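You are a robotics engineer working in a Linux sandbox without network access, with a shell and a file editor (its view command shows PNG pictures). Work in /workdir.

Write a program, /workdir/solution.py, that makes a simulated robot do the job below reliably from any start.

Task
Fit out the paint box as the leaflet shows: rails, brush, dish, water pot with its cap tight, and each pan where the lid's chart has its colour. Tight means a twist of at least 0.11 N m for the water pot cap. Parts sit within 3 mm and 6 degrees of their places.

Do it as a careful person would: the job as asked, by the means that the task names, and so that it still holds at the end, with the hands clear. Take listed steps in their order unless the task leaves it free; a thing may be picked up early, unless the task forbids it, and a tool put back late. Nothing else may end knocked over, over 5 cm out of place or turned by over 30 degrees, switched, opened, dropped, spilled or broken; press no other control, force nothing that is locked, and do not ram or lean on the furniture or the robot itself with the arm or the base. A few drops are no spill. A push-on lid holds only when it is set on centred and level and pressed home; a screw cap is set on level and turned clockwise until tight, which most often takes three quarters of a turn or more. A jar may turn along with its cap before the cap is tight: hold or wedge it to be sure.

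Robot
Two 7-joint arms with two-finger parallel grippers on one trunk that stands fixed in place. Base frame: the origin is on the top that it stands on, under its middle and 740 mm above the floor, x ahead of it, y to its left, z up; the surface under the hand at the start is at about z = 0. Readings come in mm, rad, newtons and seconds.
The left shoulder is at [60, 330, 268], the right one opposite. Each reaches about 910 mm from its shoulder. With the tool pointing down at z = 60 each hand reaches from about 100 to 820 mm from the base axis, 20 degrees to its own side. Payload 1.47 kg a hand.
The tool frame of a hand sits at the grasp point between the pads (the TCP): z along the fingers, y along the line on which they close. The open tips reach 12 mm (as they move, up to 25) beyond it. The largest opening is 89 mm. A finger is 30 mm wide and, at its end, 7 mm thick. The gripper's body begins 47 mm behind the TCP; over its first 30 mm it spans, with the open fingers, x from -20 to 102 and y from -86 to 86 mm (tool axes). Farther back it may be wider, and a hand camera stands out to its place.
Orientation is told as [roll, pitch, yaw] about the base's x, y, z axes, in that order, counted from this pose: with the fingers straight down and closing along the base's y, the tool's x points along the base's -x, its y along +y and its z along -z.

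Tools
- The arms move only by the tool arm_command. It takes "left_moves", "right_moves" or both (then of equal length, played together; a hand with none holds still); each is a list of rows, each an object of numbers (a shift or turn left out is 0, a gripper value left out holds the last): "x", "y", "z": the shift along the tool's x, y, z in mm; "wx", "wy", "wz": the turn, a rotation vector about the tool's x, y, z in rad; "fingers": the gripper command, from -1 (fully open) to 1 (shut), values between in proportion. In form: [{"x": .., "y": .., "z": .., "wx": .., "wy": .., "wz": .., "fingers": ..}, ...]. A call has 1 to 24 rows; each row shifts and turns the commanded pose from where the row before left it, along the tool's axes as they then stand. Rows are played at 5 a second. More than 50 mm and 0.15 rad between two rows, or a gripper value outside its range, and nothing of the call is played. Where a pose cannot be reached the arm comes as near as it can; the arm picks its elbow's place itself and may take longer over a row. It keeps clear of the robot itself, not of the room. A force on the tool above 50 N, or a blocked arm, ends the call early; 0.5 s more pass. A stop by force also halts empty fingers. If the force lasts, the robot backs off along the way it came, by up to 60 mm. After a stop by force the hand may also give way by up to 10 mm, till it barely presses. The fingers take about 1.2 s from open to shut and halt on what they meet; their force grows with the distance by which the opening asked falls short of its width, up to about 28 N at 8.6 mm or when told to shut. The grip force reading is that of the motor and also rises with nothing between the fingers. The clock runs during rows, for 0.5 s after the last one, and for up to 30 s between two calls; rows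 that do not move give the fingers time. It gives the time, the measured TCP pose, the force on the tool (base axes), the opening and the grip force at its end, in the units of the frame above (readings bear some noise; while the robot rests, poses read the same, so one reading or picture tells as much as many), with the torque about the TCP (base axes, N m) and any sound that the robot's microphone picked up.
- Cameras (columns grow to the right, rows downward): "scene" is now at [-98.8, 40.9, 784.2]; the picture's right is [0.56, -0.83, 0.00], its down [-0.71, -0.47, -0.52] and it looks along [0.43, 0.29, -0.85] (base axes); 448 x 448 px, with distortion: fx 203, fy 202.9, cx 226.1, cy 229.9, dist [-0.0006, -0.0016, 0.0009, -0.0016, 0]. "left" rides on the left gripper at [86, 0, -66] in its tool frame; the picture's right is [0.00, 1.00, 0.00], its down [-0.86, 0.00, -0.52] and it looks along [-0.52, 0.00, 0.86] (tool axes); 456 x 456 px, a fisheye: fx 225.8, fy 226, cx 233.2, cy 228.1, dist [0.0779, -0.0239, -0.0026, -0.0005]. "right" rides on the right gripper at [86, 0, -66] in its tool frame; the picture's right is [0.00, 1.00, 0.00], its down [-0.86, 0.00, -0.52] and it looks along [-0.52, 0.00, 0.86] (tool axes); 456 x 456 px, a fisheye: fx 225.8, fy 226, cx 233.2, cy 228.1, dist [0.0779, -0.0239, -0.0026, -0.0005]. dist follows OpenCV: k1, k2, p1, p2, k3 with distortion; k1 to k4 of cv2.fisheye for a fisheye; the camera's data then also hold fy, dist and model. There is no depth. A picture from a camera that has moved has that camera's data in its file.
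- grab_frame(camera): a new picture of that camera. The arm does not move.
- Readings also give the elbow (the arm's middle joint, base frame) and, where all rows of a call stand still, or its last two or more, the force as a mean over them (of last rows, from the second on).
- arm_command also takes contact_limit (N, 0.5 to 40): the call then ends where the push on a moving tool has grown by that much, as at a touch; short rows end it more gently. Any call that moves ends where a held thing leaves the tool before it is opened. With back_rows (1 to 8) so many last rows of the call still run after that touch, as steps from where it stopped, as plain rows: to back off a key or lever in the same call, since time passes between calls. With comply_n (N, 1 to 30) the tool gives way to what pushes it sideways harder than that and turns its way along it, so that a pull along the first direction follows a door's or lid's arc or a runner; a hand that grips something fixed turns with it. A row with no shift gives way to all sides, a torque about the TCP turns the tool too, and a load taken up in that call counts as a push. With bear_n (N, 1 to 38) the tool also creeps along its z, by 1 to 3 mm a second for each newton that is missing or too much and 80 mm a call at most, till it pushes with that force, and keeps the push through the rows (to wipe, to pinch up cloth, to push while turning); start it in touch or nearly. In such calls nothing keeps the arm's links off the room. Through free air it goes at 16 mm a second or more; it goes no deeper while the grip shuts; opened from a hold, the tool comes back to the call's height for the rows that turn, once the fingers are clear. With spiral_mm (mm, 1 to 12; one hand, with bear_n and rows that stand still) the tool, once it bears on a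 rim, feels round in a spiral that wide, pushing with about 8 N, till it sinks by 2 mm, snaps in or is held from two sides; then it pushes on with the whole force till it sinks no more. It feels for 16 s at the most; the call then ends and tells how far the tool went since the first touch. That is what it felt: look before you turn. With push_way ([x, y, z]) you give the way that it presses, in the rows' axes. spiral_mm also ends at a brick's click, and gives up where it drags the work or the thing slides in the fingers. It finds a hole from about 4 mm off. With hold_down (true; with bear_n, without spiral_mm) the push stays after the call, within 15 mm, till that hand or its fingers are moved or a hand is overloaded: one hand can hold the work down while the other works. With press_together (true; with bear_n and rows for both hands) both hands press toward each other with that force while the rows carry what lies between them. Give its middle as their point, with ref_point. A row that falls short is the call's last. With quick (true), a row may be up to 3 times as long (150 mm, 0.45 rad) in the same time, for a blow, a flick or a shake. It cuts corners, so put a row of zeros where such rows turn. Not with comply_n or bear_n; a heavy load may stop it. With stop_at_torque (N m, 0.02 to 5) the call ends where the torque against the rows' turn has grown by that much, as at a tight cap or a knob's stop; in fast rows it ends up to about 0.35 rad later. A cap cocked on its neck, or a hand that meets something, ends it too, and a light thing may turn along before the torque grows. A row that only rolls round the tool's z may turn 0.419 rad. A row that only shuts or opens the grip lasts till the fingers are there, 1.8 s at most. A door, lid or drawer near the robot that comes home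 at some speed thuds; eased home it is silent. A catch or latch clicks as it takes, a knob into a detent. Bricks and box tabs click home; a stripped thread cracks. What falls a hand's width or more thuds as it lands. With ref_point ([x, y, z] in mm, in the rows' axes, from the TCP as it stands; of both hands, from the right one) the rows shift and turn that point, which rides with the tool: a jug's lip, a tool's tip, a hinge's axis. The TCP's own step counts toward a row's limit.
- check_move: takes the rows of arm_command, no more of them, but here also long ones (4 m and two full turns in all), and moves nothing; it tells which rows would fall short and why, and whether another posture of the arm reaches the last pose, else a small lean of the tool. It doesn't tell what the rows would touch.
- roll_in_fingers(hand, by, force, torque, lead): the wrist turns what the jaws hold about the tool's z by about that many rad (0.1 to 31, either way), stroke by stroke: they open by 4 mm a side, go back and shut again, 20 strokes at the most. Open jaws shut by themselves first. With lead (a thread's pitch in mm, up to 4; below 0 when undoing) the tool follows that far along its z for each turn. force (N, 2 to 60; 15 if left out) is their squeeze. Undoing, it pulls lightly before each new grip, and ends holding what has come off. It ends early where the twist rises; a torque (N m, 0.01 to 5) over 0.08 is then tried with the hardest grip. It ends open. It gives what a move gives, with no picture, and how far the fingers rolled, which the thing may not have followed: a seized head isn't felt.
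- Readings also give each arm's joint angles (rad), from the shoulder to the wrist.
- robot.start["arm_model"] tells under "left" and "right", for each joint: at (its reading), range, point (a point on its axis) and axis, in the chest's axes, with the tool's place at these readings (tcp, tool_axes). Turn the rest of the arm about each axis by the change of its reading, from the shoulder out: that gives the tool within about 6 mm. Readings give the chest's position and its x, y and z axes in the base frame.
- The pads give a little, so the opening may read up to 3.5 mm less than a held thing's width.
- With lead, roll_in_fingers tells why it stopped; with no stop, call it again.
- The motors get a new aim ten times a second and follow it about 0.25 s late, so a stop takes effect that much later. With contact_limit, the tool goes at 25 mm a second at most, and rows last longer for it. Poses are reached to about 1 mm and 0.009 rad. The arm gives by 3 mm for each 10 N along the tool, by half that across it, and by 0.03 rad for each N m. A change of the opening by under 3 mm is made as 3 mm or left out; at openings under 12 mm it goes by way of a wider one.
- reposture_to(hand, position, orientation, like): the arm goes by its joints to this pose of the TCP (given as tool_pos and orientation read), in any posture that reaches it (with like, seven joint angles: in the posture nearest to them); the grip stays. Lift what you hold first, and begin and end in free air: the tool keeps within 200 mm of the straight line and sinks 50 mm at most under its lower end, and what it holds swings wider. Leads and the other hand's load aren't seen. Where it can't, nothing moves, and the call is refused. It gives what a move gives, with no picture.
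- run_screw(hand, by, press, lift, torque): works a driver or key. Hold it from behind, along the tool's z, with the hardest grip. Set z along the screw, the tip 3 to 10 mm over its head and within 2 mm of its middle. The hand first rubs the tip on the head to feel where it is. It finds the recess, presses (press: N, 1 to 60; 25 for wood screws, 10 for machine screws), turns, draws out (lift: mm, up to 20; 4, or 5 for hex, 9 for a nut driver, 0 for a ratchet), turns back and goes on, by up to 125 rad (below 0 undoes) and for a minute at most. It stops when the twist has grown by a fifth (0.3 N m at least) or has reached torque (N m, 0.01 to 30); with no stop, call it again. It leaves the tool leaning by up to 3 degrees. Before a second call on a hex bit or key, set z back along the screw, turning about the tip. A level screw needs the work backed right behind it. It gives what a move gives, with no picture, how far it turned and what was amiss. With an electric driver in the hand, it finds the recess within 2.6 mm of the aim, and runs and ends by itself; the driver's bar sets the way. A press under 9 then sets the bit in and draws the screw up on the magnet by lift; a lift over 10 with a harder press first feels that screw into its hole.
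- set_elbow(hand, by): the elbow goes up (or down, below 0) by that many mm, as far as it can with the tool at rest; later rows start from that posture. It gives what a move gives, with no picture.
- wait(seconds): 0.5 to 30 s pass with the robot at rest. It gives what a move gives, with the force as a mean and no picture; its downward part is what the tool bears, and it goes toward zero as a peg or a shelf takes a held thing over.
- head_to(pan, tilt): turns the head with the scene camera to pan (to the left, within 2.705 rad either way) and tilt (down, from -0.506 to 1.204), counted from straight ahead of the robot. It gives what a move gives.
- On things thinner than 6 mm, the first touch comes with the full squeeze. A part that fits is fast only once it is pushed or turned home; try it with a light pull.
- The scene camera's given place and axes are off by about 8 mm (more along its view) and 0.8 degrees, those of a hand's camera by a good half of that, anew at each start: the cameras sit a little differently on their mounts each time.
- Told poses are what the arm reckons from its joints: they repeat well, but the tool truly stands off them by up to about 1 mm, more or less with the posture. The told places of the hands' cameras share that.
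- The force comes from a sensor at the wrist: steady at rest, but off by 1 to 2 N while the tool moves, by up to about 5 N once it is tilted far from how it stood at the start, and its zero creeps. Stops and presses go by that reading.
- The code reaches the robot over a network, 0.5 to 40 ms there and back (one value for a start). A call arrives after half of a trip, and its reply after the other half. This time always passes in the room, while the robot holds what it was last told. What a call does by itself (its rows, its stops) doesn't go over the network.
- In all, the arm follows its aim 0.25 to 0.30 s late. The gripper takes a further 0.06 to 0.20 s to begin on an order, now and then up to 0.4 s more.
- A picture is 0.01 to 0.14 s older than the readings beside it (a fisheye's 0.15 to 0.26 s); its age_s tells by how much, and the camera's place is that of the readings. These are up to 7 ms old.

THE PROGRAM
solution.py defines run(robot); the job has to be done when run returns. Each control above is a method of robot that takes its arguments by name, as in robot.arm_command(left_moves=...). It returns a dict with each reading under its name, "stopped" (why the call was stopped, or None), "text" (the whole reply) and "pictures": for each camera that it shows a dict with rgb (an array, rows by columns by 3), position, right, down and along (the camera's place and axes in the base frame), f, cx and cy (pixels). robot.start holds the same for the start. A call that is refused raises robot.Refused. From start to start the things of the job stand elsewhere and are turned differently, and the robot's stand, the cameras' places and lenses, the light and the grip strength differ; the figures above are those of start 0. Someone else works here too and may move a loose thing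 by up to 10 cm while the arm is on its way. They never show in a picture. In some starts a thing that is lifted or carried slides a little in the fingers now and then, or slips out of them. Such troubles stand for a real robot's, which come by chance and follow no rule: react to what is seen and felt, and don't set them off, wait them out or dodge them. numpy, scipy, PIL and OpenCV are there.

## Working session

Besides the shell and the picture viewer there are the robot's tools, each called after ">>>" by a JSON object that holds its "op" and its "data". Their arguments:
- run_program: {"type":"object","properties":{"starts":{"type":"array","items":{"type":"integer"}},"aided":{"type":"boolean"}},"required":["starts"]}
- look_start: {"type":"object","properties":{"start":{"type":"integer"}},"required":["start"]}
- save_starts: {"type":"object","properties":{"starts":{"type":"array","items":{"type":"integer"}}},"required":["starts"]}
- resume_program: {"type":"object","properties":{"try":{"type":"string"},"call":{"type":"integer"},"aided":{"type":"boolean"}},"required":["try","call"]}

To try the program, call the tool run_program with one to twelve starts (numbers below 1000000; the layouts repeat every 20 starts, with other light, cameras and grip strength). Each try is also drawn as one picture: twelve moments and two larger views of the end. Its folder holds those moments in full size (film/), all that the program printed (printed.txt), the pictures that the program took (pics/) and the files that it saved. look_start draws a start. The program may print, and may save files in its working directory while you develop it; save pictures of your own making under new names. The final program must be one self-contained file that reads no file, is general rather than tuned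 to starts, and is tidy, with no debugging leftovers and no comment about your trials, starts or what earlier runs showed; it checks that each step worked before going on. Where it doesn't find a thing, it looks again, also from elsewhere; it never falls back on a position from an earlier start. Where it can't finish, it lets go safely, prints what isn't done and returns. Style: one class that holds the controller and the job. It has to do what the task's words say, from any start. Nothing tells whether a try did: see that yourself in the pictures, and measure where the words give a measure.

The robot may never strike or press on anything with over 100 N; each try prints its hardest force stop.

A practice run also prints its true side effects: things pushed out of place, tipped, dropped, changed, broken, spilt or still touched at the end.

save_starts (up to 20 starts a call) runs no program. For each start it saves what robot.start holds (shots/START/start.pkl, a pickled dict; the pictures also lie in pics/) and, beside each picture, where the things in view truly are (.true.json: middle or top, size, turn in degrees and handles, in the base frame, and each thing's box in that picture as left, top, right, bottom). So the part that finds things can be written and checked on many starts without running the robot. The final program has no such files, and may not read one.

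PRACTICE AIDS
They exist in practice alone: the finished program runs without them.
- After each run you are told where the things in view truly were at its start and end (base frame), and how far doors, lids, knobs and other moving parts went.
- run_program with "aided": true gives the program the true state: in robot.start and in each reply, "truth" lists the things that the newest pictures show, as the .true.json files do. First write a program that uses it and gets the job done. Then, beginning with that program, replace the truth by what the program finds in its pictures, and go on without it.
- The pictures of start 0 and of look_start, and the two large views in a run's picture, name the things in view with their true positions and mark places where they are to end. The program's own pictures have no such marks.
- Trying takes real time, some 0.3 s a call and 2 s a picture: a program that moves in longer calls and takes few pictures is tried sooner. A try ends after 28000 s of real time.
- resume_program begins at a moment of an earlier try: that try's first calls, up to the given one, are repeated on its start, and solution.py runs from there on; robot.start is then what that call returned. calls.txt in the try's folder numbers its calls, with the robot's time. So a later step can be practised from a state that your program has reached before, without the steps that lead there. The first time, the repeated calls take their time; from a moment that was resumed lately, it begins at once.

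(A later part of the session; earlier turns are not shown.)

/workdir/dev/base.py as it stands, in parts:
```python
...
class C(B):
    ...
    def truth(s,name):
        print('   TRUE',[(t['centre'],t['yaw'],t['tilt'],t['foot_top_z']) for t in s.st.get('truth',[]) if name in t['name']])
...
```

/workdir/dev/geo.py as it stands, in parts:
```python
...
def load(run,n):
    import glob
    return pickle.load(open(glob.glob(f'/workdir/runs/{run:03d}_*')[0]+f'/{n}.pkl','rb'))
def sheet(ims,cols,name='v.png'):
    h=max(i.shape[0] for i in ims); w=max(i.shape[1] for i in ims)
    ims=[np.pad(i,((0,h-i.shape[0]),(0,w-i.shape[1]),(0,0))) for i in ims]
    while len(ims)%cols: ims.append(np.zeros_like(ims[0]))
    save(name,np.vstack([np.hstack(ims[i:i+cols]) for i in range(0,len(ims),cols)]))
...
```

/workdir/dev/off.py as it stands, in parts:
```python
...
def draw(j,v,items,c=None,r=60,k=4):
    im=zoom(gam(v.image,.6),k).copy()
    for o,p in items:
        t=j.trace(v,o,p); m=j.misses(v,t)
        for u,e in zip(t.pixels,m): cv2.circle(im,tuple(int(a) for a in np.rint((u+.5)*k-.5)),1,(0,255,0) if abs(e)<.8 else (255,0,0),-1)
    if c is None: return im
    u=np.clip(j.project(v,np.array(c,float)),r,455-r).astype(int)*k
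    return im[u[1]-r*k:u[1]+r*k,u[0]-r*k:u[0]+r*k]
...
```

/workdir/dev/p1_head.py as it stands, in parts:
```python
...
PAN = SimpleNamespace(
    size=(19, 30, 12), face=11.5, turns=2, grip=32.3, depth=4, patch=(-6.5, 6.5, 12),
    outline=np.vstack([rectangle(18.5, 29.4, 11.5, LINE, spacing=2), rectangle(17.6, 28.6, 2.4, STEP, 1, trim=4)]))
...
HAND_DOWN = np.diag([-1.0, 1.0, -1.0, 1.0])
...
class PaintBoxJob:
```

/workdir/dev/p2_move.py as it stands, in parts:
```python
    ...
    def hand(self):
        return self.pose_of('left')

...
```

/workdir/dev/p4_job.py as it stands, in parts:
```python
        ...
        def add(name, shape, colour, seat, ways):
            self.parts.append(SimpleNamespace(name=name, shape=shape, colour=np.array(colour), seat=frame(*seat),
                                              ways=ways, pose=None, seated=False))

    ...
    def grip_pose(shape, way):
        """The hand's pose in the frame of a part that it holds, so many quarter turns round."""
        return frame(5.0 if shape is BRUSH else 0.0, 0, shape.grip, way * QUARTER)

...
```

```bash
cd /workdir; cat dev/p4_job.py; cat dev/wrap.py; cat dev/off.py; cat dev/geo.py
```

```text
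    # ---------------------------------------------------------------- finding

    def find_box(self):
        """Find the box by the chart in its lid, looking round from high up."""
        floor = 13.0 if self.box is None else self.box[2, 3]
        for bearing in (0.3, -0.4, 0.9, -0.9):
            spot = SHOULDER + 240 * np.array([math.cos(bearing), math.sin(bearing)])
            self.travel(frame(*spot, 260, bearing + 1.45), FULL_OPENING)
            views = [self.look()]
            score, pose = self.candidates(self.plan(views, floor + CHART_TOP, spot - 300, spot + 300), CHART, None, 1)[0]
            if score > 0.5:
                turned = pose @ frame(*2 * np.mean(SWATCHES, (0, 1)), 0, math.pi)
                trays = [self.colour_at(views, box @ frame(z=TRAY_TOP), (-100, -45, 60)) for box in (pose, turned)]
                self.box = (pose, turned)[np.argmin([np.inf if tray is None else tray.sum() for tray in trays])]
                return views
        raise Unfinished('the paint box was not found')

    def see_box(self, view):
        """The box's pose as this picture shows it, or None if it is not seen where it stood."""
        pose, _ = self.fit([view], self.box_outline(), self.box, (4, 4, 0, 0, 0, 0), (4, 4, 0.7, 0, 0, 0.01))
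        _, support = self.fit([view], CHART.outline, pose, (0, 0, 0, 0, 0, 0))
        if support < 0.6:
            return None
        self.box = self.box @ frame(*between(self.box, pose)[[0, 1, 2, 5]] * [0.5, 0.5, 0, 0.5])
        return pose

    def study_box(self):
        """Calibrate the camera on the chart, feel how high the tray stands, and list the parts with their seats."""
        views = self.find_box()
        views += self.look_from((0, -100, 140, 0.7), (33, -115, TRAVEL, QUARTER), (50, -136, TRAVEL, 0),
                                (33, -150, TRAVEL, -QUARTER), (*RAIL_SEATS[0], TRAVEL, 0))
        self.calibrate(views)
        self.calibrate(views)
        touch = self.box @ frame(*RAIL_SEATS[0], FINGER_REACH)
        self.move(frame(z=-15) @ touch, pace=4, opening=12, contact_limit=3)
        self.bear(3)
        self.note('floor', self.hand[2, 3] - FINGER_REACH)
        self.box[2, 3] = self.hand[2, 3] - FINGER_REACH
        self.centre_arm()
        survey = self.look_from(*SURVEY)
        if min(self.calibrate(views + survey) for _ in range(2)) < 4:
            raise Unfinished('the chart could not be measured')
        self.list_parts(views)
        return survey

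    def list_parts(self, views):
        """The parts in the leaflet's order; each pan gets the colour that the chart shows for its slot."""
        def shades(x, y, z, patch):
            return [self.colour_at([view], self.box @ frame(x, y, z), patch) for view in views]

        def median(colours):
            return np.median([colour for colour in colours if colour is not None], axis=0)

        def add(name, shape, colour, seat, ways):
            self.parts.append(SimpleNamespace(name=name, shape=shape, colour=np.array(colour), seat=frame(*seat),
                                              ways=ways, pose=None, seated=False))

        self.white = self.white * median(shades(-45, -136, CHART_TOP, (-6, 6, 50)))
        self.ground = median(shades(-140, -70, BOARD_TOP, (-8, 8, 120)) + shades(140, -70, BOARD_TOP, (-8, 8, 120)))
        rows = list(zip(('back', 'front'), RAIL_SEATS, SWATCHES))
        for row, seat, _ in rows:
            add(f'{row} rail', RAIL, GREY, seat, [0, 2])
        add('brush', BRUSH, HANDLE_RED, BRUSH_SEAT, [0, 2])
        for row, seat, swatches in rows:
            for number, (x, y) in enumerate(swatches, 1):
                pairs = zip(shades(x, y, CHART_TOP, PAN.patch), shades(x - 13.5, y, CHART_TOP, (-0.8, 0.8, 12)))
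                colour = median([ink / paper for ink, paper in pairs if ink is not None and paper is not None])
                add(f'pan {number} of the {row} rail', PAN, colour, (x, seat[1], SLOT_FLOOR), [0, 1] if number == 1 else [0, 2])
        add('dish', DISH, WHITE, DISH_SEAT, [1, 0, 3, 2])
        add('water pot', POT, POT_BLUE, POT_SEAT, [1, 0, 3, 2])
        add('cap', CAP, WHITE, (*POT_SEAT, CAP_LOOSE), [1, 0])

    def over_box(self, pose, margin=0.0):
        spot = between(self.box, pose)[:2]
        return bool(np.all((spot > BOX_EXTENT[0] - margin) & (spot < BOX_EXTENT[1] + margin)))

    def colour_gaps(self, views, pose, shape, colours):
        """How unlike each of these colours a shape at this pose looks, and how unlike the board its surroundings."""
        seen = self.colour_at(views, pose @ frame(z=shape.face), shape.patch)
        length, width = np.add(shape.size[:2], 50) / 2
        around = self.colour_at(views, pose, (-length, length, width))
        if seen is None or around is None:
            return np.full(len(colours), np.inf), np.inf
        gaps = np.linalg.norm(self.tint(colours) - self.tint(seen), axis=1) / 0.15
        strange = np.linalg.norm(self.tint(around) - self.tint(self.ground)) / 0.09
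        if strange < 1:  # on the board, which then tells how strong the light is
            lightness = np.linalg.norm(seen) * self.ground.sum() / around.sum()
            gaps = np.hypot(gaps, np.log((lightness + 0.2) / (np.linalg.norm(colours, axis=1) + 0.2)) / 0.6)
        return gaps, strange

    def rate(self, view, part, pose, spread=3.0):
        """Fit a part near a pose: its pose there, and how surely it is that part (0 to 1)."""
        shape = part.shape
        turn = 1.5 * spread / max(shape.size) if shape.turns else 0
        pose, support = self.fit([view], shape.outline, pose, (spread, spread, 0, 0, 0, turn))
        rivals = [other.colour for other in self.parts if other.shape is shape and not other.seated]
        gaps, strange = self.colour_gaps([view], pose, shape, np.array([part.colour] + rivals))
        if not np.isfinite(strange):
            return pose, None
        doubt = (gaps[0] / 2) ** 2 + (gaps[0] ** 2 - gaps.min() ** 2) + (0 if self.over_box(pose, 20) else (strange / 1.5) ** 4)
        return pose, support * math.exp(-doubt)

    def taken(self, part, pose):
        """Whether a spot is that of another part or of a swatch of the chart."""
        for other in self.parts:
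            if other is not part and other.pose is not None:
                if np.all(np.abs(between(other.pose, pose)[:2]) < np.divide(other.shape.size[:2], 2)):
                    return True
        return self.over_box(pose)

    def search(self, views, parts, low, high):
        """Look for parts between two corners and note the poses of those that show."""
        plans = {}
        for part in parts:
            best = 0.45
            for rest in (0, 8.2) if part.shape is BRUSH else (0,):
                z = self.box[2, 3] + BOARD_TOP + rest + part.shape.face
                if z not in plans:
                    plans[z] = self.plan(views, z, low, high)
                for score, pose in self.candidates(plans[z], part.shape, part.colour, 8):
                    if score > 0.15 and not self.taken(part, pose):
                        ratings = [self.rate(view, part, pose) for view in views if self.faces(view, pose)]
                        ratings = [rating for rating in ratings if rating[1] is not None]
                        sureness = np.mean([rating[1] for rating in ratings]) if ratings else 0
                        self.note('   cand', part.name, score, pose, [r[1] for r in ratings]) if sureness > .3 else None
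                        if sureness > best:
                            best, part.pose = sureness, max(ratings, key=lambda rating: rating[1])[0]

    @staticmethod
    def faces(view, pose):
        sight = view.camera[:3, 3] - pose[:3, 3]
        return sight[2] > np.linalg.norm(sight[:2])

    def survey(self, parts, views=None):
        views = views or self.look_from(*SURVEY)
        corners = carried(self.box, np.array([[x, y, 0] for x in (-430, 430) for y in (-250, 110)]))[:, :2]
        self.search(views, parts, corners.min(0), corners.max(0))

    # ---------------------------------------------------------------- handling

    @staticmethod
    def grip_pose(shape, way):
        """The hand's pose in the frame of a part that it holds, so many quarter turns round."""
        return frame(5.0 if shape is BRUSH else 0.0, 0, shape.grip, way * QUARTER)

    @staticmethod
    def width(shape, way):
        return shape.size[1 - way % 2]

    def choose_grip(self, part):
        """The way round to hold a part so that the arm reaches both the part and its seat."""
        shape, seat = part.shape, self.box @ part.seat
        if shape.turns:
            alike = [part.pose @ frame(yaw=turn * QUARTER) for turn in range(0, 4, shape.turns)]
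        else:
            alike = [frame(*part.pose[:3, 3], heading(seat) + turn * QUARTER) for turn in range(4)]
        alike.sort(key=lambda pose: abs(wrapped(heading(pose) - heading(seat))))
        for way in part.ways:
            grip = self.grip_pose(shape, way)
            if self.reaches(seat @ grip):
                for pose in alike:
                    if self.reaches(pose @ grip):
                        part.pose = pose
                        return way
        raise Unfinished(f'the {part.name} or its place is out of reach')

    def approach(self, part):
        """Hover over a part and see that it lies still there. Returns the way to grip it, or None."""
        self.centre_arm()
        if part.pose is None:
            self.survey([part])
            self.centre_arm()
            if part.pose is None:
                return None
        way = self.choose_grip(part)
        for _ in range(5):
            expected = part.pose
            self.travel(self.level(expected @ self.grip_pose(part.shape, way)), self.width(part.shape, way) + 14)
            view = self.look()
            part.pose, sureness = self.rate(view, part, expected, 4)
            self.note('hover', part.pose, sureness)
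            if (sureness or 0) < 0.5:
                part.pose = None
                self.search([view], [part], expected[:2, 3] - 150, expected[:2, 3] + 150)
                if part.pose is None:
                    return None
            elif np.linalg.norm(between(expected, part.pose)[:2]) < 3:
                return way
        return None

    def holds(self, part, way):
        return abs(self.opening - self.width(part.shape, way)) < 3.5

    def pick(self, part, way):
        """Take a part from under the hand. Returns its pose in the hand's frame, or None."""
        goal = part.pose @ self.grip_pose(part.shape, way)
        if self.move(frame(z=22) @ goal, pace=15) and self.move(goal, pace=5, contact_limit=5):
            self.set_fingers(0)
            held = np.linalg.inv(self.hand) @ part.pose
            if self.holds(part, way):
                self.lift()
                return frame(held[0, 3], 0, held[2, 3], -way * QUARTER)  # the fingers centre and square it
            self.set_fingers(max(self.opening, self.width(part.shape, way)) + 8)
        self.lift()
        return None

    def see_held(self, view, part, held):
        """Where a part sits in the fingers: it may have slid along them or tipped between them."""
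        turn = frame(yaw=heading(held))
        outline, expected = placed(part.shape.outline, turn), self.hand @ frame(*held[:3, 3])
        pose, support = self.fit([view], outline, expected, (3, 0, 0, 0, 0, 0), (3, 1, 0.3, 0, 0.003, 0.01))
        slid, slid_support = self.fit([view], outline, expected, (10, 0, 5, 0, 0.25, 0), (0, 1, 0, 0, 0, 0.01))
        self.note('held', between(expected, pose), support, between(expected, slid), slid_support)
        return np.linalg.inv(self.hand) @ (slid if slid_support > support + 0.2 else pose) @ turn

    def feel_in(self, goal, depth):
        """Lower the hand to a goal; where the load lands on the edge of its seat, circle lightly till it sinks."""
        self.move(frame(z=depth + 8) @ goal, pace=12, rest=1)
        self.move(frame(z=depth + 5) @ goal, frame(z=-1.5) @ goal, pace=2.5, contact_limit=3)
        self.bear(4)
        radii = np.sqrt(np.arange(1, 145) * 0.12)
        circling = [frame(r * math.cos(r * 8.5), r * math.sin(r * 8.5)) @ goal @ frame(yaw=0.008 * math.sin(index))
                    for index, r in enumerate(radii)]
        blocked = 0
        for first in range(0, len(circling), 12):
            if self.hand[2, 3] < goal[2, 3] + depth / 2 or blocked == 3 or self.opening < 5:
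                break
            if self.move(*circling[first:first + 12], pace=1.0, bear_n=4, contact_limit=5):
                blocked = 0
            else:
                blocked += 1
                self.bear(4)
        self.bear(7)
        self.note('felt', between(goal, self.hand))
        return self.hand[2, 3] < goal[2, 3] + depth / 2

    def put(self, part, way, held):
        """Carry a part to its seat and set it in. True if it was felt to sink home."""
        self.travel(self.level(self.box @ part.seat @ np.linalg.inv(held)))
        part.pose = None
        view = self.look()
        if not self.holds(part, way):
            self.note('LOST')
            return False
        box = self.see_box(view)
        self.note('box', box)
        if box is None:
            raise Unfinished('the box is no longer where it stood')
        held = self.see_held(view, part, held)
        sunk = self.feel_in(box @ part.seat @ np.linalg.inv(held), part.shape.depth) and self.holds(part, way)
        part.pose = frame(*(self.hand @ held)[:3, 3], heading(self.hand @ held))
        if part.shape is CAP and sunk:
            sunk = self.screw_cap()
        else:
            self.set_fingers(self.width(part.shape, way) + 3.5)
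        self.lift()
        return sunk

    def screw_cap(self):
        """Turn the cap, which is held on the neck, until it is tight. Ends with the fingers open."""
        self.play([{'wz': 0.13}] * 22, bear_n=5, stop_at_torque=0.15)
        for _ in range(3):
            self.reading = self.robot.roll_in_fingers(hand='left', by=9, force=15, torque=CAP_TWIST, lead=THREAD_LEAD)
            if 'rose to the torque' in self.reading['text']:
                return True
        return False

    def sits(self, part):
        """Whether a picture shows the part in its seat."""
        view = self.look()
        box = self.see_box(view)
        seat = (self.box if box is None else box) @ part.seat @ frame(z=CAP_TIGHT - CAP_LOOSE if part.shape is CAP else 0)
        pose, sureness = self.rate(view, part, seat, 4)
        error = between(seat, pose)
        self.note('sits', error, sureness, box)
        return (sureness or 0) > 0.4 and np.linalg.norm(error[:2]) < 2.3 and abs(error[5]) < 0.07

    def install(self, part):
        self.note('=====', part.name, part.pose, part.colour)
        for _ in range(4):
            way = self.approach(part)
            held = None if way is None else self.pick(part, way)
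            if held is not None and self.put(part, way, held) and self.sits(part):
                part.seated = True
                return

    def run(self):
        try:
            self.get_ready()
            survey = self.study_box()
            self.survey(self.parts, survey)
            self.note('fix', self.camera_fix * [1, 1, 1, 1e3, 1e3, 1e3, 100, 1, 1, 100], self.box, self.white, self.ground)
            for part in self.parts:
                self.install(part)
            self.centre_arm()
        except (Unfinished, self.robot.Refused) as reason:
            print('Stopped:', reason)
        print('not done', [part.name for part in self.parts if not part.seated])


Unfinished = RuntimeError
SURVEY = [(-190, -72, 185, 0), (-250, -97, 205, -QUARTER), (250, -97, 205, -QUARTER), (290, -72, 185, 0)]


def run(robot):
    PaintBoxJob(robot).run()


# ---- development wrapper
import pickle, time
_T0 = time.time()


def _fmt(a):
    if isinstance(a, np.ndarray) and a.shape == (4, 4):
        return '<%.1f %.1f %.1f %.1f%s>' % (*a[:3, 3], math.degrees(heading(a)), '' if a[2, 2] > .9998 else ' tilt %.0f' % math.degrees(math.acos(max(-1, a[2, 2]))))
    if isinstance(a, np.ndarray) and a.shape == (6,):
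        return '(%.1f %.1f %.1f | %.1f %.1f %.1f)' % (*a[:3], *np.degrees(a[3:]))
    if isinstance(a, (list, tuple, np.ndarray)):
        return '[' + ' '.join(map(_fmt, a)) + ']'
    return '%.2f' % a if isinstance(a, (float, np.floating)) else str(a)


class Spy:
    def __init__(self, robot, log):
        self.r, self.log, self.start, self.Refused, self.n, self.truth = robot, log, robot.start, robot.Refused, 0, None

    def __getattr__(self, name):
        def call(**k):
            self.n += 1
            try:
                r = getattr(self.r, name)(**k)
            except self.Refused as e:
                print(f'  #{self.n} {name} REFUSED {e}', file=self.log)
                raise
            o = ' '.join(f'{a}={len(b) if "moves" in a else _fmt(b)}' for a, b in k.items() if a not in ('hand', 'like', 'orientation', 'position'))
            if 'left_tool_pos' in r:
                s = ' '.join(t + _fmt(r['left_' + a]) for t, a in (('', 'tool_pos'), ('', 'orientation'), ('F', 'contact_force'), ('T', 'ft_torque'), ('op', 'opening'), ('q', 'joint angles')))
                known = ('clock', '_tool_pos', '_orientation', '_contact_force', '_ft_torque', '_opening', '_finger_force', '_joint angles', '_elbow', 'chest', 'head pan', 'joints allow', 'mean force')
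                s += ' ' + ' '.join(l for l in r['text'].split('\n') if not any(w in l.split(':')[0] for w in known)).replace("the force on the tool changed by as much as was asked; the commanded pose now lies on the row's line, as far along as the tool got", 'touch')
                print(f'  #{self.n} {r["clock"]} {name.replace("arm_command", "")} {o} {s}', file=self.log)
            elif name == 'check_move':
                print(f'  #{self.n} check {r["text"][:200]!r}', file=self.log)
            elif name == 'grab_frame':
                self.truth = r.get('truth')
            return r
        return call


class Dev(PaintBoxJob):
    def __init__(self, robot):
        self.log = open('log.txt', 'w', buffering=1)
        super().__init__(Spy(robot, self.log))

    def note(self, *a):
        print(*map(_fmt, a), file=self.log)

    def state(self):
        shapes = {id(globals()[n]): n for n in ('RAIL', 'BRUSH', 'PAN', 'DISH', 'POT', 'CAP')}
        s = {k: v for k, v in vars(self).items() if k not in ('robot', 'log', 'reading', 'parts')}
        s['parts'] = [dict(vars(p), shape=shapes[id(p.shape)]) for p in self.parts]
        return s

    def restore(self, s):
        vars(self).update(s)
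        self.parts = [SimpleNamespace(**dict(p, shape=globals()[p['shape']])) for p in s['parts']]

    def look(self):
        v = super().look()
        pickle.dump(dict(vars(v), image=v.image.astype(np.uint8), truth=self.robot.truth, state=self.state()), open(f'v{self.robot.n}.pkl', 'wb'))
        self.note(f'  #{self.robot.n} look, real {time.time() - _T0:.0f}')
        return v


def run(robot):
    Dev(robot).run()
import sys,glob,pickle,time; sys.path.insert(0,'/workdir/dev')
from geo import load,sheet,zoom,gam,save
exec(''.join(open(f).read() for f in sorted(glob.glob('/workdir/dev/p[0-9]_*.py'))))
np.set_printoptions(precision=2,suppress=True,linewidth=200)
def V(run,n):
    p=load(run,n)
    if not isinstance(p,dict) or 'rgb' not in p:
        p=SimpleNamespace(**p); p.image=p.image.astype(np.float32); return p
    cam=np.eye(4); cam[:3]=np.column_stack([p['right'],p['down'],p['along'],p['position']])
    t=np.eye(4); t[:3,:3]=Rotation.from_euler('xyz',p['st']['left_orientation']).as_matrix(); t[:3,3]=p['st']['left_tool_pos']
    return SimpleNamespace(image=p['rgb'].astype(np.float32),camera=cam,tool=t@HAND_DOWN,opening=p['st']['left_opening'],dist=p['dist'],centre=np.array([p['cx'],p['cy']]),focal=np.array([p['f'],p['fy']]),truth=p['truth'])
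def J():
    j=PaintBoxJob.__new__(PaintBoxJob); j.camera_fix=np.zeros(10); j.white=np.full(3,220.); j.parts=[]; return j
def S(p): return np.r_[p[:3,3],np.degrees(heading(p))]
def draw(j,v,items,c=None,r=60,k=4):
    im=zoom(gam(v.image,.6),k).copy()
    for o,p in items:
        t=j.trace(v,o,p); m=j.misses(v,t)
        for u,e in zip(t.pixels,m): cv2.circle(im,tuple(int(a) for a in np.rint((u+.5)*k-.5)),1,(0,255,0) if abs(e)<.8 else (255,0,0),-1)
    if c is None: return im
    u=np.clip(j.project(v,np.array(c,float)),r,455-r).astype(int)*k
    return im[u[1]-r*k:u[1]+r*k,u[0]-r*k:u[0]+r*k]
PS={'yellow':(255,590),'orange':(190,100),'red':(190,620),'pink':(255,130),'purple':(190,220),'blue':(255,650),'teal':(190,160),'green':(190,560),'brown':(255,190),'black':(190,680)}
TR={n:(PAN,p) for n,p in PS.items()}; TR.update(rail630=(RAIL,(328,630)),rail150=(RAIL,(328,150)),brush=(BRUSH,(400,630)),dish=(DISH,(405,75)),water=(POT,(405,200)),cap=(CAP,(405,140)))
NAMES=[['purple','pink','red','orange','yellow'],['black','brown','green','teal','blue']]
def z0(n): return 17.2 if n=='brush' else 9.
SEAT={NAMES[r][k]:frame(33.5+SLOTS[k],RAIL_SEATS[r][1],10) for r in range(2) for k in range(5)}
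SEAT.update(rail630=frame(*RAIL_SEATS[0]),rail150=frame(*RAIL_SEATS[1]),brush=frame(*BRUSH_SEAT),dish=frame(*DISH_SEAT),water=frame(*POT_SEAT),cap=frame(*POT_SEAT,21))
ORDER=['rail630','rail150','brush']+NAMES[0]+NAMES[1]+['dish','water','cap']
import numpy as np, cv2, json, pickle
from scipy.spatial.transform import Rotation as Rot
def camR(p): return np.column_stack([p['right'],p['down'],p['along']]).astype(float)
def project(p,P):
    P=np.asarray(P,float); q=(P-np.asarray(p['position']))@camR(p)
    k=np.asarray(p['dist'])
    if p['model']=='fisheye':
        r=np.hypot(q[...,0],q[...,1])+1e-9; th=np.arctan2(r,q[...,2]); t2=th*th
        d=th*(1+t2*(k[0]+t2*(k[1]+t2*(k[2]+t2*k[3]))))/r
        x,y=q[...,0]*d,q[...,1]*d
    else:
        x,y=q[...,0]/q[...,2],q[...,1]/q[...,2]
    return np.stack([p['cx']+p['f']*x,p['cy']+p['fy']*y],-1)
def ray(p,uv):
    uv=np.asarray(uv,float); x=(uv[...,0]-p['cx'])/p['f']; y=(uv[...,1]-p['cy'])/p['fy']; k=np.asarray(p['dist'])
    if p['model']=='fisheye':
        d=np.hypot(x,y)+1e-9; th=d.copy()
        for _ in range(20):
            t2=th*th; th=d/(1+t2*(k[0]+t2*(k[1]+t2*(k[2]+t2*k[3]))))
        v=np.stack([x/d*np.sin(th),y/d*np.sin(th),np.cos(th)],-1)
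    else:
        v=np.stack([x,y,np.ones_like(x)],-1); v/=np.linalg.norm(v,axis=-1,keepdims=True)
    return v@camR(p).T
def onz(p,uv,z):
    r=ray(p,uv); o=np.asarray(p['position']); return o+r*((z-o[2])/r[...,2])[...,None]
def tri(obs):
    A=np.zeros((3,3));b=np.zeros(3)
    for p,uv in obs:
        r=ray(p,uv);M=np.eye(3)-np.outer(r,r);A+=M;b+=M@np.asarray(p['position'])
    return np.linalg.solve(A,b)
def ortho(p,x0,x1,y0,y1,z,res):
    # picture up = +x, picture left = +y
    xs=np.arange(x1,x0,-res); ys=np.arange(y1,y0,-res)
    X,Y=np.meshgrid(xs,ys,indexing='ij')
    uv=project(p,np.stack([X,Y,np.full_like(X,z)],-1)).astype(np.float32)
    return cv2.remap(p['rgb'],uv[...,0],uv[...,1],cv2.INTER_CUBIC)
def save(n,im): cv2.imwrite('/workdir/pics/'+n,np.ascontiguousarray(im[...,::-1]) if im.ndim==3 else im)
def load(run,n):
    import glob
    return pickle.load(open(glob.glob(f'/workdir/runs/{run:03d}_*')[0]+f'/{n}.pkl','rb'))
def sheet(ims,cols,name='v.png'):
    h=max(i.shape[0] for i in ims); w=max(i.shape[1] for i in ims)
    ims=[np.pad(i,((0,h-i.shape[0]),(0,w-i.shape[1]),(0,0))) for i in ims]
    while len(ims)%cols: ims.append(np.zeros_like(ims[0]))
    save(name,np.vstack([np.hstack(ims[i:i+cols]) for i in range(0,len(ims),cols)]))
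def zoom(im,k): return cv2.resize(im,None,fx=k,fy=k,interpolation=cv2.INTER_CUBIC)
def gam(im,g=0.6): return (255*(im/255.)**g).astype(np.uint8)
```

```bash
cd /workdir; ls runs/015_start22 | head -100 | tr '\n' ' '; echo; grep -v '^  #' runs/015_start22/log.txt | grep -v cand | cut -c1-170 | head -150; nproc; free -g
```

```text
calls.txt film film.png log.txt pics printed.txt solution.py v10.pkl v100.pkl v102.pkl v108.pkl v114.pkl v12.pkl v123.pkl v128.pkl v130.pkl v136.pkl v14.pkl v153.pkl v156.pkl v158.pkl v16.pkl v160.pkl v162.pkl v167.pkl v169.pkl v171.pkl v173.pkl v18.pkl v180.pkl v186.pkl v197.pkl v202.pkl v208.pkl v215.pkl v221.pkl v227.pkl v24.pkl v244.pkl v254.pkl v26.pkl v264.pkl v275.pkl v28.pkl v281.pkl v288.pkl v293.pkl v299.pkl v30.pkl v311.pkl v316.pkl v320.pkl v322.pkl v324.pkl v326.pkl v331.pkl v333.pkl v335.pkl v337.pkl v344.pkl v350.pkl v359.pkl v36.pkl v365.pkl v371.pkl v388.pkl v391.pkl v393.pkl v395.pkl v397.pkl v402.pkl v404.pkl v406.pkl v408.pkl v415.pkl v42.pkl v421.pkl v428.pkl v434.pkl v440.pkl v449.pkl v454.pkl v460.pkl v467.pkl v472.pkl v478.pkl v486.pkl v51.pkl v56.pkl v62.pkl v69.pkl v74.pkl v8.pkl v80.pkl v87.pkl v93.pkl v96.pkl v98.pkl 
floor 13.00
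fix [1.60 3.37 -5.06 -1.23 -8.18 5.40 -0.41 -1.47 -1.05 -0.01] <228.1 390.4 13.0 89.9> [123.26 111.89 97.92] [0.90 0.77 0.64]
===== back rail <327.9 629.4 9.0 89.8> [0.75 0.75 0.77]
hover <327.9 629.6 9.0 89.9> 0.97
box <228.0 390.2 13.4 89.9>
held (0.1 0.0 0.3 | 0.0 -0.1 0.1) 0.87 (0.1 0.0 0.3 | -0.0 -0.2 0.1) 0.87
felt (0.5 0.1 -0.2 | 0.0 0.2 -0.1)
sits (0.4 -0.0 0.0 | -0.0 0.0 -0.2) 0.99 <227.8 390.2 13.5 89.9>
===== front rail <327.3 149.5 9.0 90.0> [0.75 0.75 0.77]
hover <327.8 149.4 9.0 90.0> 0.91
box <228.1 390.1 13.5 90.0>
held (1.3 0.2 -0.1 | -0.0 -0.0 0.1) 0.85 (1.3 0.2 -0.2 | -0.0 -0.1 0.1) 0.85
felt (0.8 -0.4 -0.3 | 0.1 0.1 0.0)
sits (0.4 -0.4 0.0 | 0.0 0.0 -0.1) 0.97 <228.2 390.2 13.2 90.1>
===== brush <400.1 629.1 17.2 89.7> [0.65 0.20 0.17]
hover <400.3 629.7 17.2 89.7> 0.75
box <228.4 390.0 13.3 90.0>
held (-0.1 0.1 0.1 | -0.0 -0.0 0.0) 0.75 (-1.1 0.2 1.2 | -0.0 0.8 -0.1) 0.86
felt (0.4 0.3 -0.5 | -0.1 -0.0 -0.1)
sits (0.3 -0.2 -0.0 | 0.0 0.0 -0.8) 0.49 <228.3 390.3 13.6 90.0>
===== pan 1 of the back rail <189.3 220.6 9.0 90.1> [0.37 0.18 0.58]
hover <186.6 221.2 9.0 83.3> 0.00
hover <229.1 253.4 9.0 87.4> 0.92
box <228.2 390.0 13.3 90.1>
held (0.4 0.4 0.2 | -0.0 -0.0 0.0) 0.66 (1.4 0.3 -0.1 | -0.0 -6.2 0.3) 0.98
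felt (0.5 0.9 -0.4 | -0.3 -0.0 0.3)
sits (-0.2 0.6 -0.0 | -0.0 0.0 0.2) 1.00 <227.4 389.8 13.1 90.0>
===== pan 2 of the back rail <254.3 129.6 9.0 89.8> [0.95 0.45 0.72]
hover <254.7 129.2 9.0 90.3> 0.46
hover <254.6 129.5 9.0 89.1> 0.64
box <227.4 390.2 13.2 90.0>
held (0.7 0.0 0.1 | -0.0 -0.0 -0.0) 0.42 (-5.0 0.1 6.1 | -0.0 -1.4 0.0) 0.84
felt (0.3 0.9 10.0 | 0.0 -0.1 -0.1)
hover <257.0 395.0 33.2 85.8> 0.42
===== pan 3 of the back rail <189.7 619.7 9.0 88.8> [0.78 0.14 0.11]
hover <190.1 619.7 9.0 89.9> 0.90
box <227.3 390.0 13.5 89.9>
held (0.3 0.5 0.2 | 0.0 -0.1 -0.1) 0.52 (-1.1 0.6 2.4 | -0.0 -4.0 -0.1) 0.94
felt (-0.3 -0.2 1.9 | 0.1 0.2 -0.3)
sits (0.6 -0.4 0.0 | 0.0 -0.0 -0.2) 0.74 <227.7 390.2 14.1 90.0>
===== pan 4 of the back rail <188.9 99.6 9.0 90.1> [0.95 0.46 0.08]
hover <189.9 100.6 9.0 90.4> 0.74
box <227.4 390.5 13.2 89.8>
held (-1.9 -0.0 0.1 | -0.0 0.0 0.1) 0.71 (-4.6 0.2 2.5 | 0.0 2.9 0.1) 0.78
felt (-0.4 -0.7 -0.6 | -0.2 -0.2 0.1)
sits (-0.1 -0.2 -0.0 | -0.0 -0.0 0.9) 0.92 <227.2 390.6 13.4 89.8>
===== pan 5 of the back rail <254.5 589.3 9.0 91.6> [0.90 0.77 0.04]
hover <254.6 589.3 9.0 90.0> 0.85
box <227.7 390.8 13.1 89.8>
held (2.0 0.0 0.2 | 0.0 -0.0 -0.0) 0.62 (-6.0 -0.3 8.1 | 0.0 -0.3 -0.2) 0.84
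felt (1.2 -1.3 11.5 | 0.0 0.2 -0.1)
hover <259.3 479.4 34.6 89.9> 0.60
hover <256.7 479.1 34.6 89.4> 0.72
hover <257.7 478.6 34.6 90.1> 0.63
===== pan 1 of the front rail <189.4 680.1 9.0 89.7> [0.17 0.16 0.16]
hover <190.1 679.7 9.0 89.4> 0.96
box <227.5 390.1 13.3 90.0>
held (0.3 -0.1 0.1 | -0.0 -0.0 0.1) 0.62 (1.9 -0.1 -1.4 | -0.0 -3.8 -0.0) 0.80
felt (-0.5 -0.4 -1.1 | -0.1 0.2 0.2)
sits (0.2 -1.2 -0.0 | -0.0 -0.0 -1.4) 0.77 <227.2 390.2 13.6 90.0>
===== pan 2 of the front rail <254.0 190.3 9.0 90.9> [0.46 0.26 0.17]
hover <255.0 190.0 9.0 89.9> 0.77
box <227.6 390.1 13.5 90.0>
held (0.1 -0.0 0.2 | 0.0 -0.1 -0.1) 0.65 (0.1 0.1 0.8 | -0.0 -4.7 0.0) 0.92
felt (1.6 0.5 0.6 | -0.1 0.1 -0.2)
sits (0.7 0.5 -0.0 | 0.0 -0.0 2.2) 0.09 <228.4 390.3 13.4 90.0>
hover <197.9 397.0 24.0 90.1> 0.07
===== pan 3 of the front rail <189.0 559.2 9.0 89.8> [0.23 0.61 0.23]
hover <189.7 559.4 9.0 89.9> 0.87
box <228.4 390.6 13.6 90.0>
held (0.9 0.3 0.2 | 0.0 -0.1 -0.0) 0.43 (0.8 0.4 1.3 | -0.0 -5.6 0.0) 0.94
felt (0.4 0.1 0.6 | -0.2 -0.4 0.4)
sits (-0.3 0.0 -0.0 | 0.0 0.0 0.7) 0.51 <228.5 390.2 13.3 90.0>
===== pan 4 of the front rail <189.1 160.0 9.0 89.7> [0.12 0.57 0.58]
hover <189.6 159.6 9.0 89.9> 0.94
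box <228.8 390.8 13.2 89.9>
held (-1.1 0.1 0.1 | 0.0 0.1 0.0) 0.67 (0.4 0.1 6.6 | 0.0 -20.0 -0.1) 0.67
felt (1.2 -0.8 3.5 | -0.0 -0.1 -0.1)
hover <199.5 450.4 26.7 85.1> 0.48
===== pan 5 of the front rail <254.6 649.7 9.0 88.7> [0.19 0.31 0.74]
hover <254.8 650.0 9.0 90.2> 0.88
box <228.7 390.9 13.4 89.9>
held (0.4 0.4 0.2 | 0.0 -0.1 -0.1) 0.44 (0.3 0.5 1.3 | 0.0 -5.2 -0.1) 0.92
felt (0.8 -0.2 1.0 | -0.2 0.0 0.2)
sits (0.2 -0.5 -0.0 | -0.0 -0.0 -0.5) 0.87 <228.4 391.0 12.7 89.8>
===== dish <403.9 74.5 9.0 89.9> [0.95 0.95 0.95]
hover <404.5 74.6 9.0 89.8> 0.86
box <228.8 390.5 13.3 89.9>
held (-0.4 -0.2 0.3 | -0.0 0.0 -0.7) 0.67 (-2.1 -0.2 2.0 | -0.0 1.2 -0.3) 0.65
felt (-0.1 -0.1 1.1 | 0.4 -0.1 -0.1)
sits (-0.9 0.1 0.0 | 0.0 -0.0 -0.2) 0.69 <228.3 390.1 12.8 89.9>
===== water pot <405.5 200.3 9.0 -0.7> [0.30 0.50 0.70]
hover <404.4 199.9 9.0 90.4> 0.65
box <228.5 390.4 12.8 89.9>
held (-0.6 -0.1 0.2 | -0.0 -0.0 -0.1) 0.62 (-0.0 -0.1 1.1 | 0.0 -2.9 -0.1) 0.62
felt (0.1 -0.0 0.4 | -0.0 0.2 0.0)
sits (-0.1 1.1 -0.0 | 0.0 0.0 0.6) 0.88 <228.2 390.5 12.7 89.9>
===== cap <404.5 139.5 9.0 0.0> [0.95 0.95 0.95]
hover <404.6 139.9 9.0 89.9> 0.89
box <228.8 390.1 12.9 89.9>
held (-0.1 0.2 -0.0 | 0.0 0.0 0.0) 0.61 (-1.6 0.3 1.4 | 0.0 2.8 0.0) 0.75
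felt (-0.1 0.9 -0.4 | -0.0 0.1 0.0)
sits (-0.6 0.5 0.0 | -0.0 -0.0 -0.0) 0.85 <228.9 390.8 13.2 89.9>
2
               total        used        free      shared  buff/cache   available
Mem:               3           0           3           0           0           3
Swap:              0           0           0
```

View /workdir/start0/pics/000_scene.png

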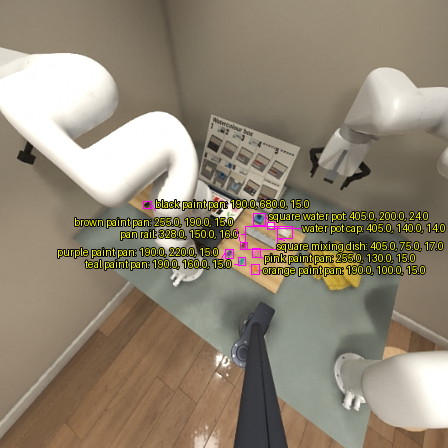

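```bash
cd /workdir/dev; cat >> off.py <<'EOF'
import re,os
def W(run,n):
    """view + job restored from a dev run"""
    p=pickle.load(open(f'/workdir/runs/{run}/v{n}.pkl','rb')); v=SimpleNamespace(**p); v.image=v.image.astype(np.float32)
    j=PaintBoxJob.__new__(PaintBoxJob); s=p['state']; vars(j).update(s)
    j.parts=[SimpleNamespace(**dict(q,shape=globals()[q['shape']])) for q in s['parts']]
    j.note=lambda *a:None
    h=v.tool@HAND_DOWN
    j.reading={'left_tool_pos':h[:3,3],'left_orientation':Rotation.from_matrix(h[:3,:3]).as_euler('xyz'),'left_opening':v.opening}
    return j,v
def events(run):
    """(part name, tag, picture number) from a log"""
    out=[];part=None;n=None
    for l in open(f'/workdir/runs/{run}/log.txt'):
        m=re.match(r'\s+#(\d+) look',l)
        if m: n=int(m[1])
        elif l.startswith('====='): part=re.split(r' <| None',l[6:])[0]
        elif not l.startswith(' '): out.append((part,l.split()[0],n))
    return out
EOF
cat > /tmp/a.py <<'EOF'
from off import *
ims=[]
for run in ('015_start22','015_start21'):
  for part,tag,n in events(run):
    if tag=='held' and part.startswith('pan') and len(ims)<12 and (run.endswith('22') or len(ims)>=10):
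        j,v=W(run,n)
        way=1 if part=='pan 1 of the front rail' else 0
        pose=j.hand@np.linalg.inv(j.grip_pose(PAN,way))
        ims.append(draw(j,v,[(PAN.outline,pose)],c=pose[:3,3]+[0,0,8],r=40,k=5))
sheet(ims,4)
j,v=W('015_start22',62); print(v.truth[:3])
EOF
python3 - < /tmp/a.py
cd /workdir; python3 - <<'EOF'
import json,glob
seen={}
for s in range(20):
    d={}
    for f in glob.glob(f'shots/{s}/**/*.true.json',recursive=True):
        t=json.load(open(f)); t=t if isinstance(t,list) else t.get('things',t)
        for o in t: seen.setdefault(o['name'],set()).add(str([o.get(k) for k in ('middle','top','turn')]))
for k,v in seen.items(): print(k,len(v),list(v)[:3])
EOF
```

```text
[{'name': 'pan rail', 'centre': [258.0, 424.0, 20.0], 'size': [139.0, 36.0, 14.0], 'yaw': -90.0, 'tilt': 0, 'foot_top_z': [13.0, 27.0]}, {'name': 'pan rail', 'centre': [198.0, 426.0, 58.0], 'size': [139.0, 36.0, 14.0], 'yaw': -90.0, 'tilt': 0, 'foot_top_z': [51.0, 65.0]}, {'name': 'yellow paint pan', 'centre': [255.0, 590.0, 15.0], 'size': [19.0, 30.0, 12.0], 'yaw': -90.0, 'tilt': 0, 'foot_top_z': [9.0, 21.0]}]
pan rail 1 ['[None, None, None]']
yellow paint pan 1 ['[None, None, None]']
orange paint pan 1 ['[None, None, None]']
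red paint pan 1 ['[None, None, None]']
pink paint pan 1 ['[None, None, None]']
purple paint pan 1 ['[None, None, None]']
blue paint pan 1 ['[None, None, None]']
teal paint pan 1 ['[None, None, None]']
green paint pan 1 ['[None, None, None]']
brown paint pan 1 ['[None, None, None]']
black paint pan 1 ['[None, None, None]']
red travel brush 1 ['[None, None, None]']
square mixing dish 1 ['[None, None, None]']
square water pot 1 ['[None, None, None]']
water pot cap 1 ['[None, None, None]']
```

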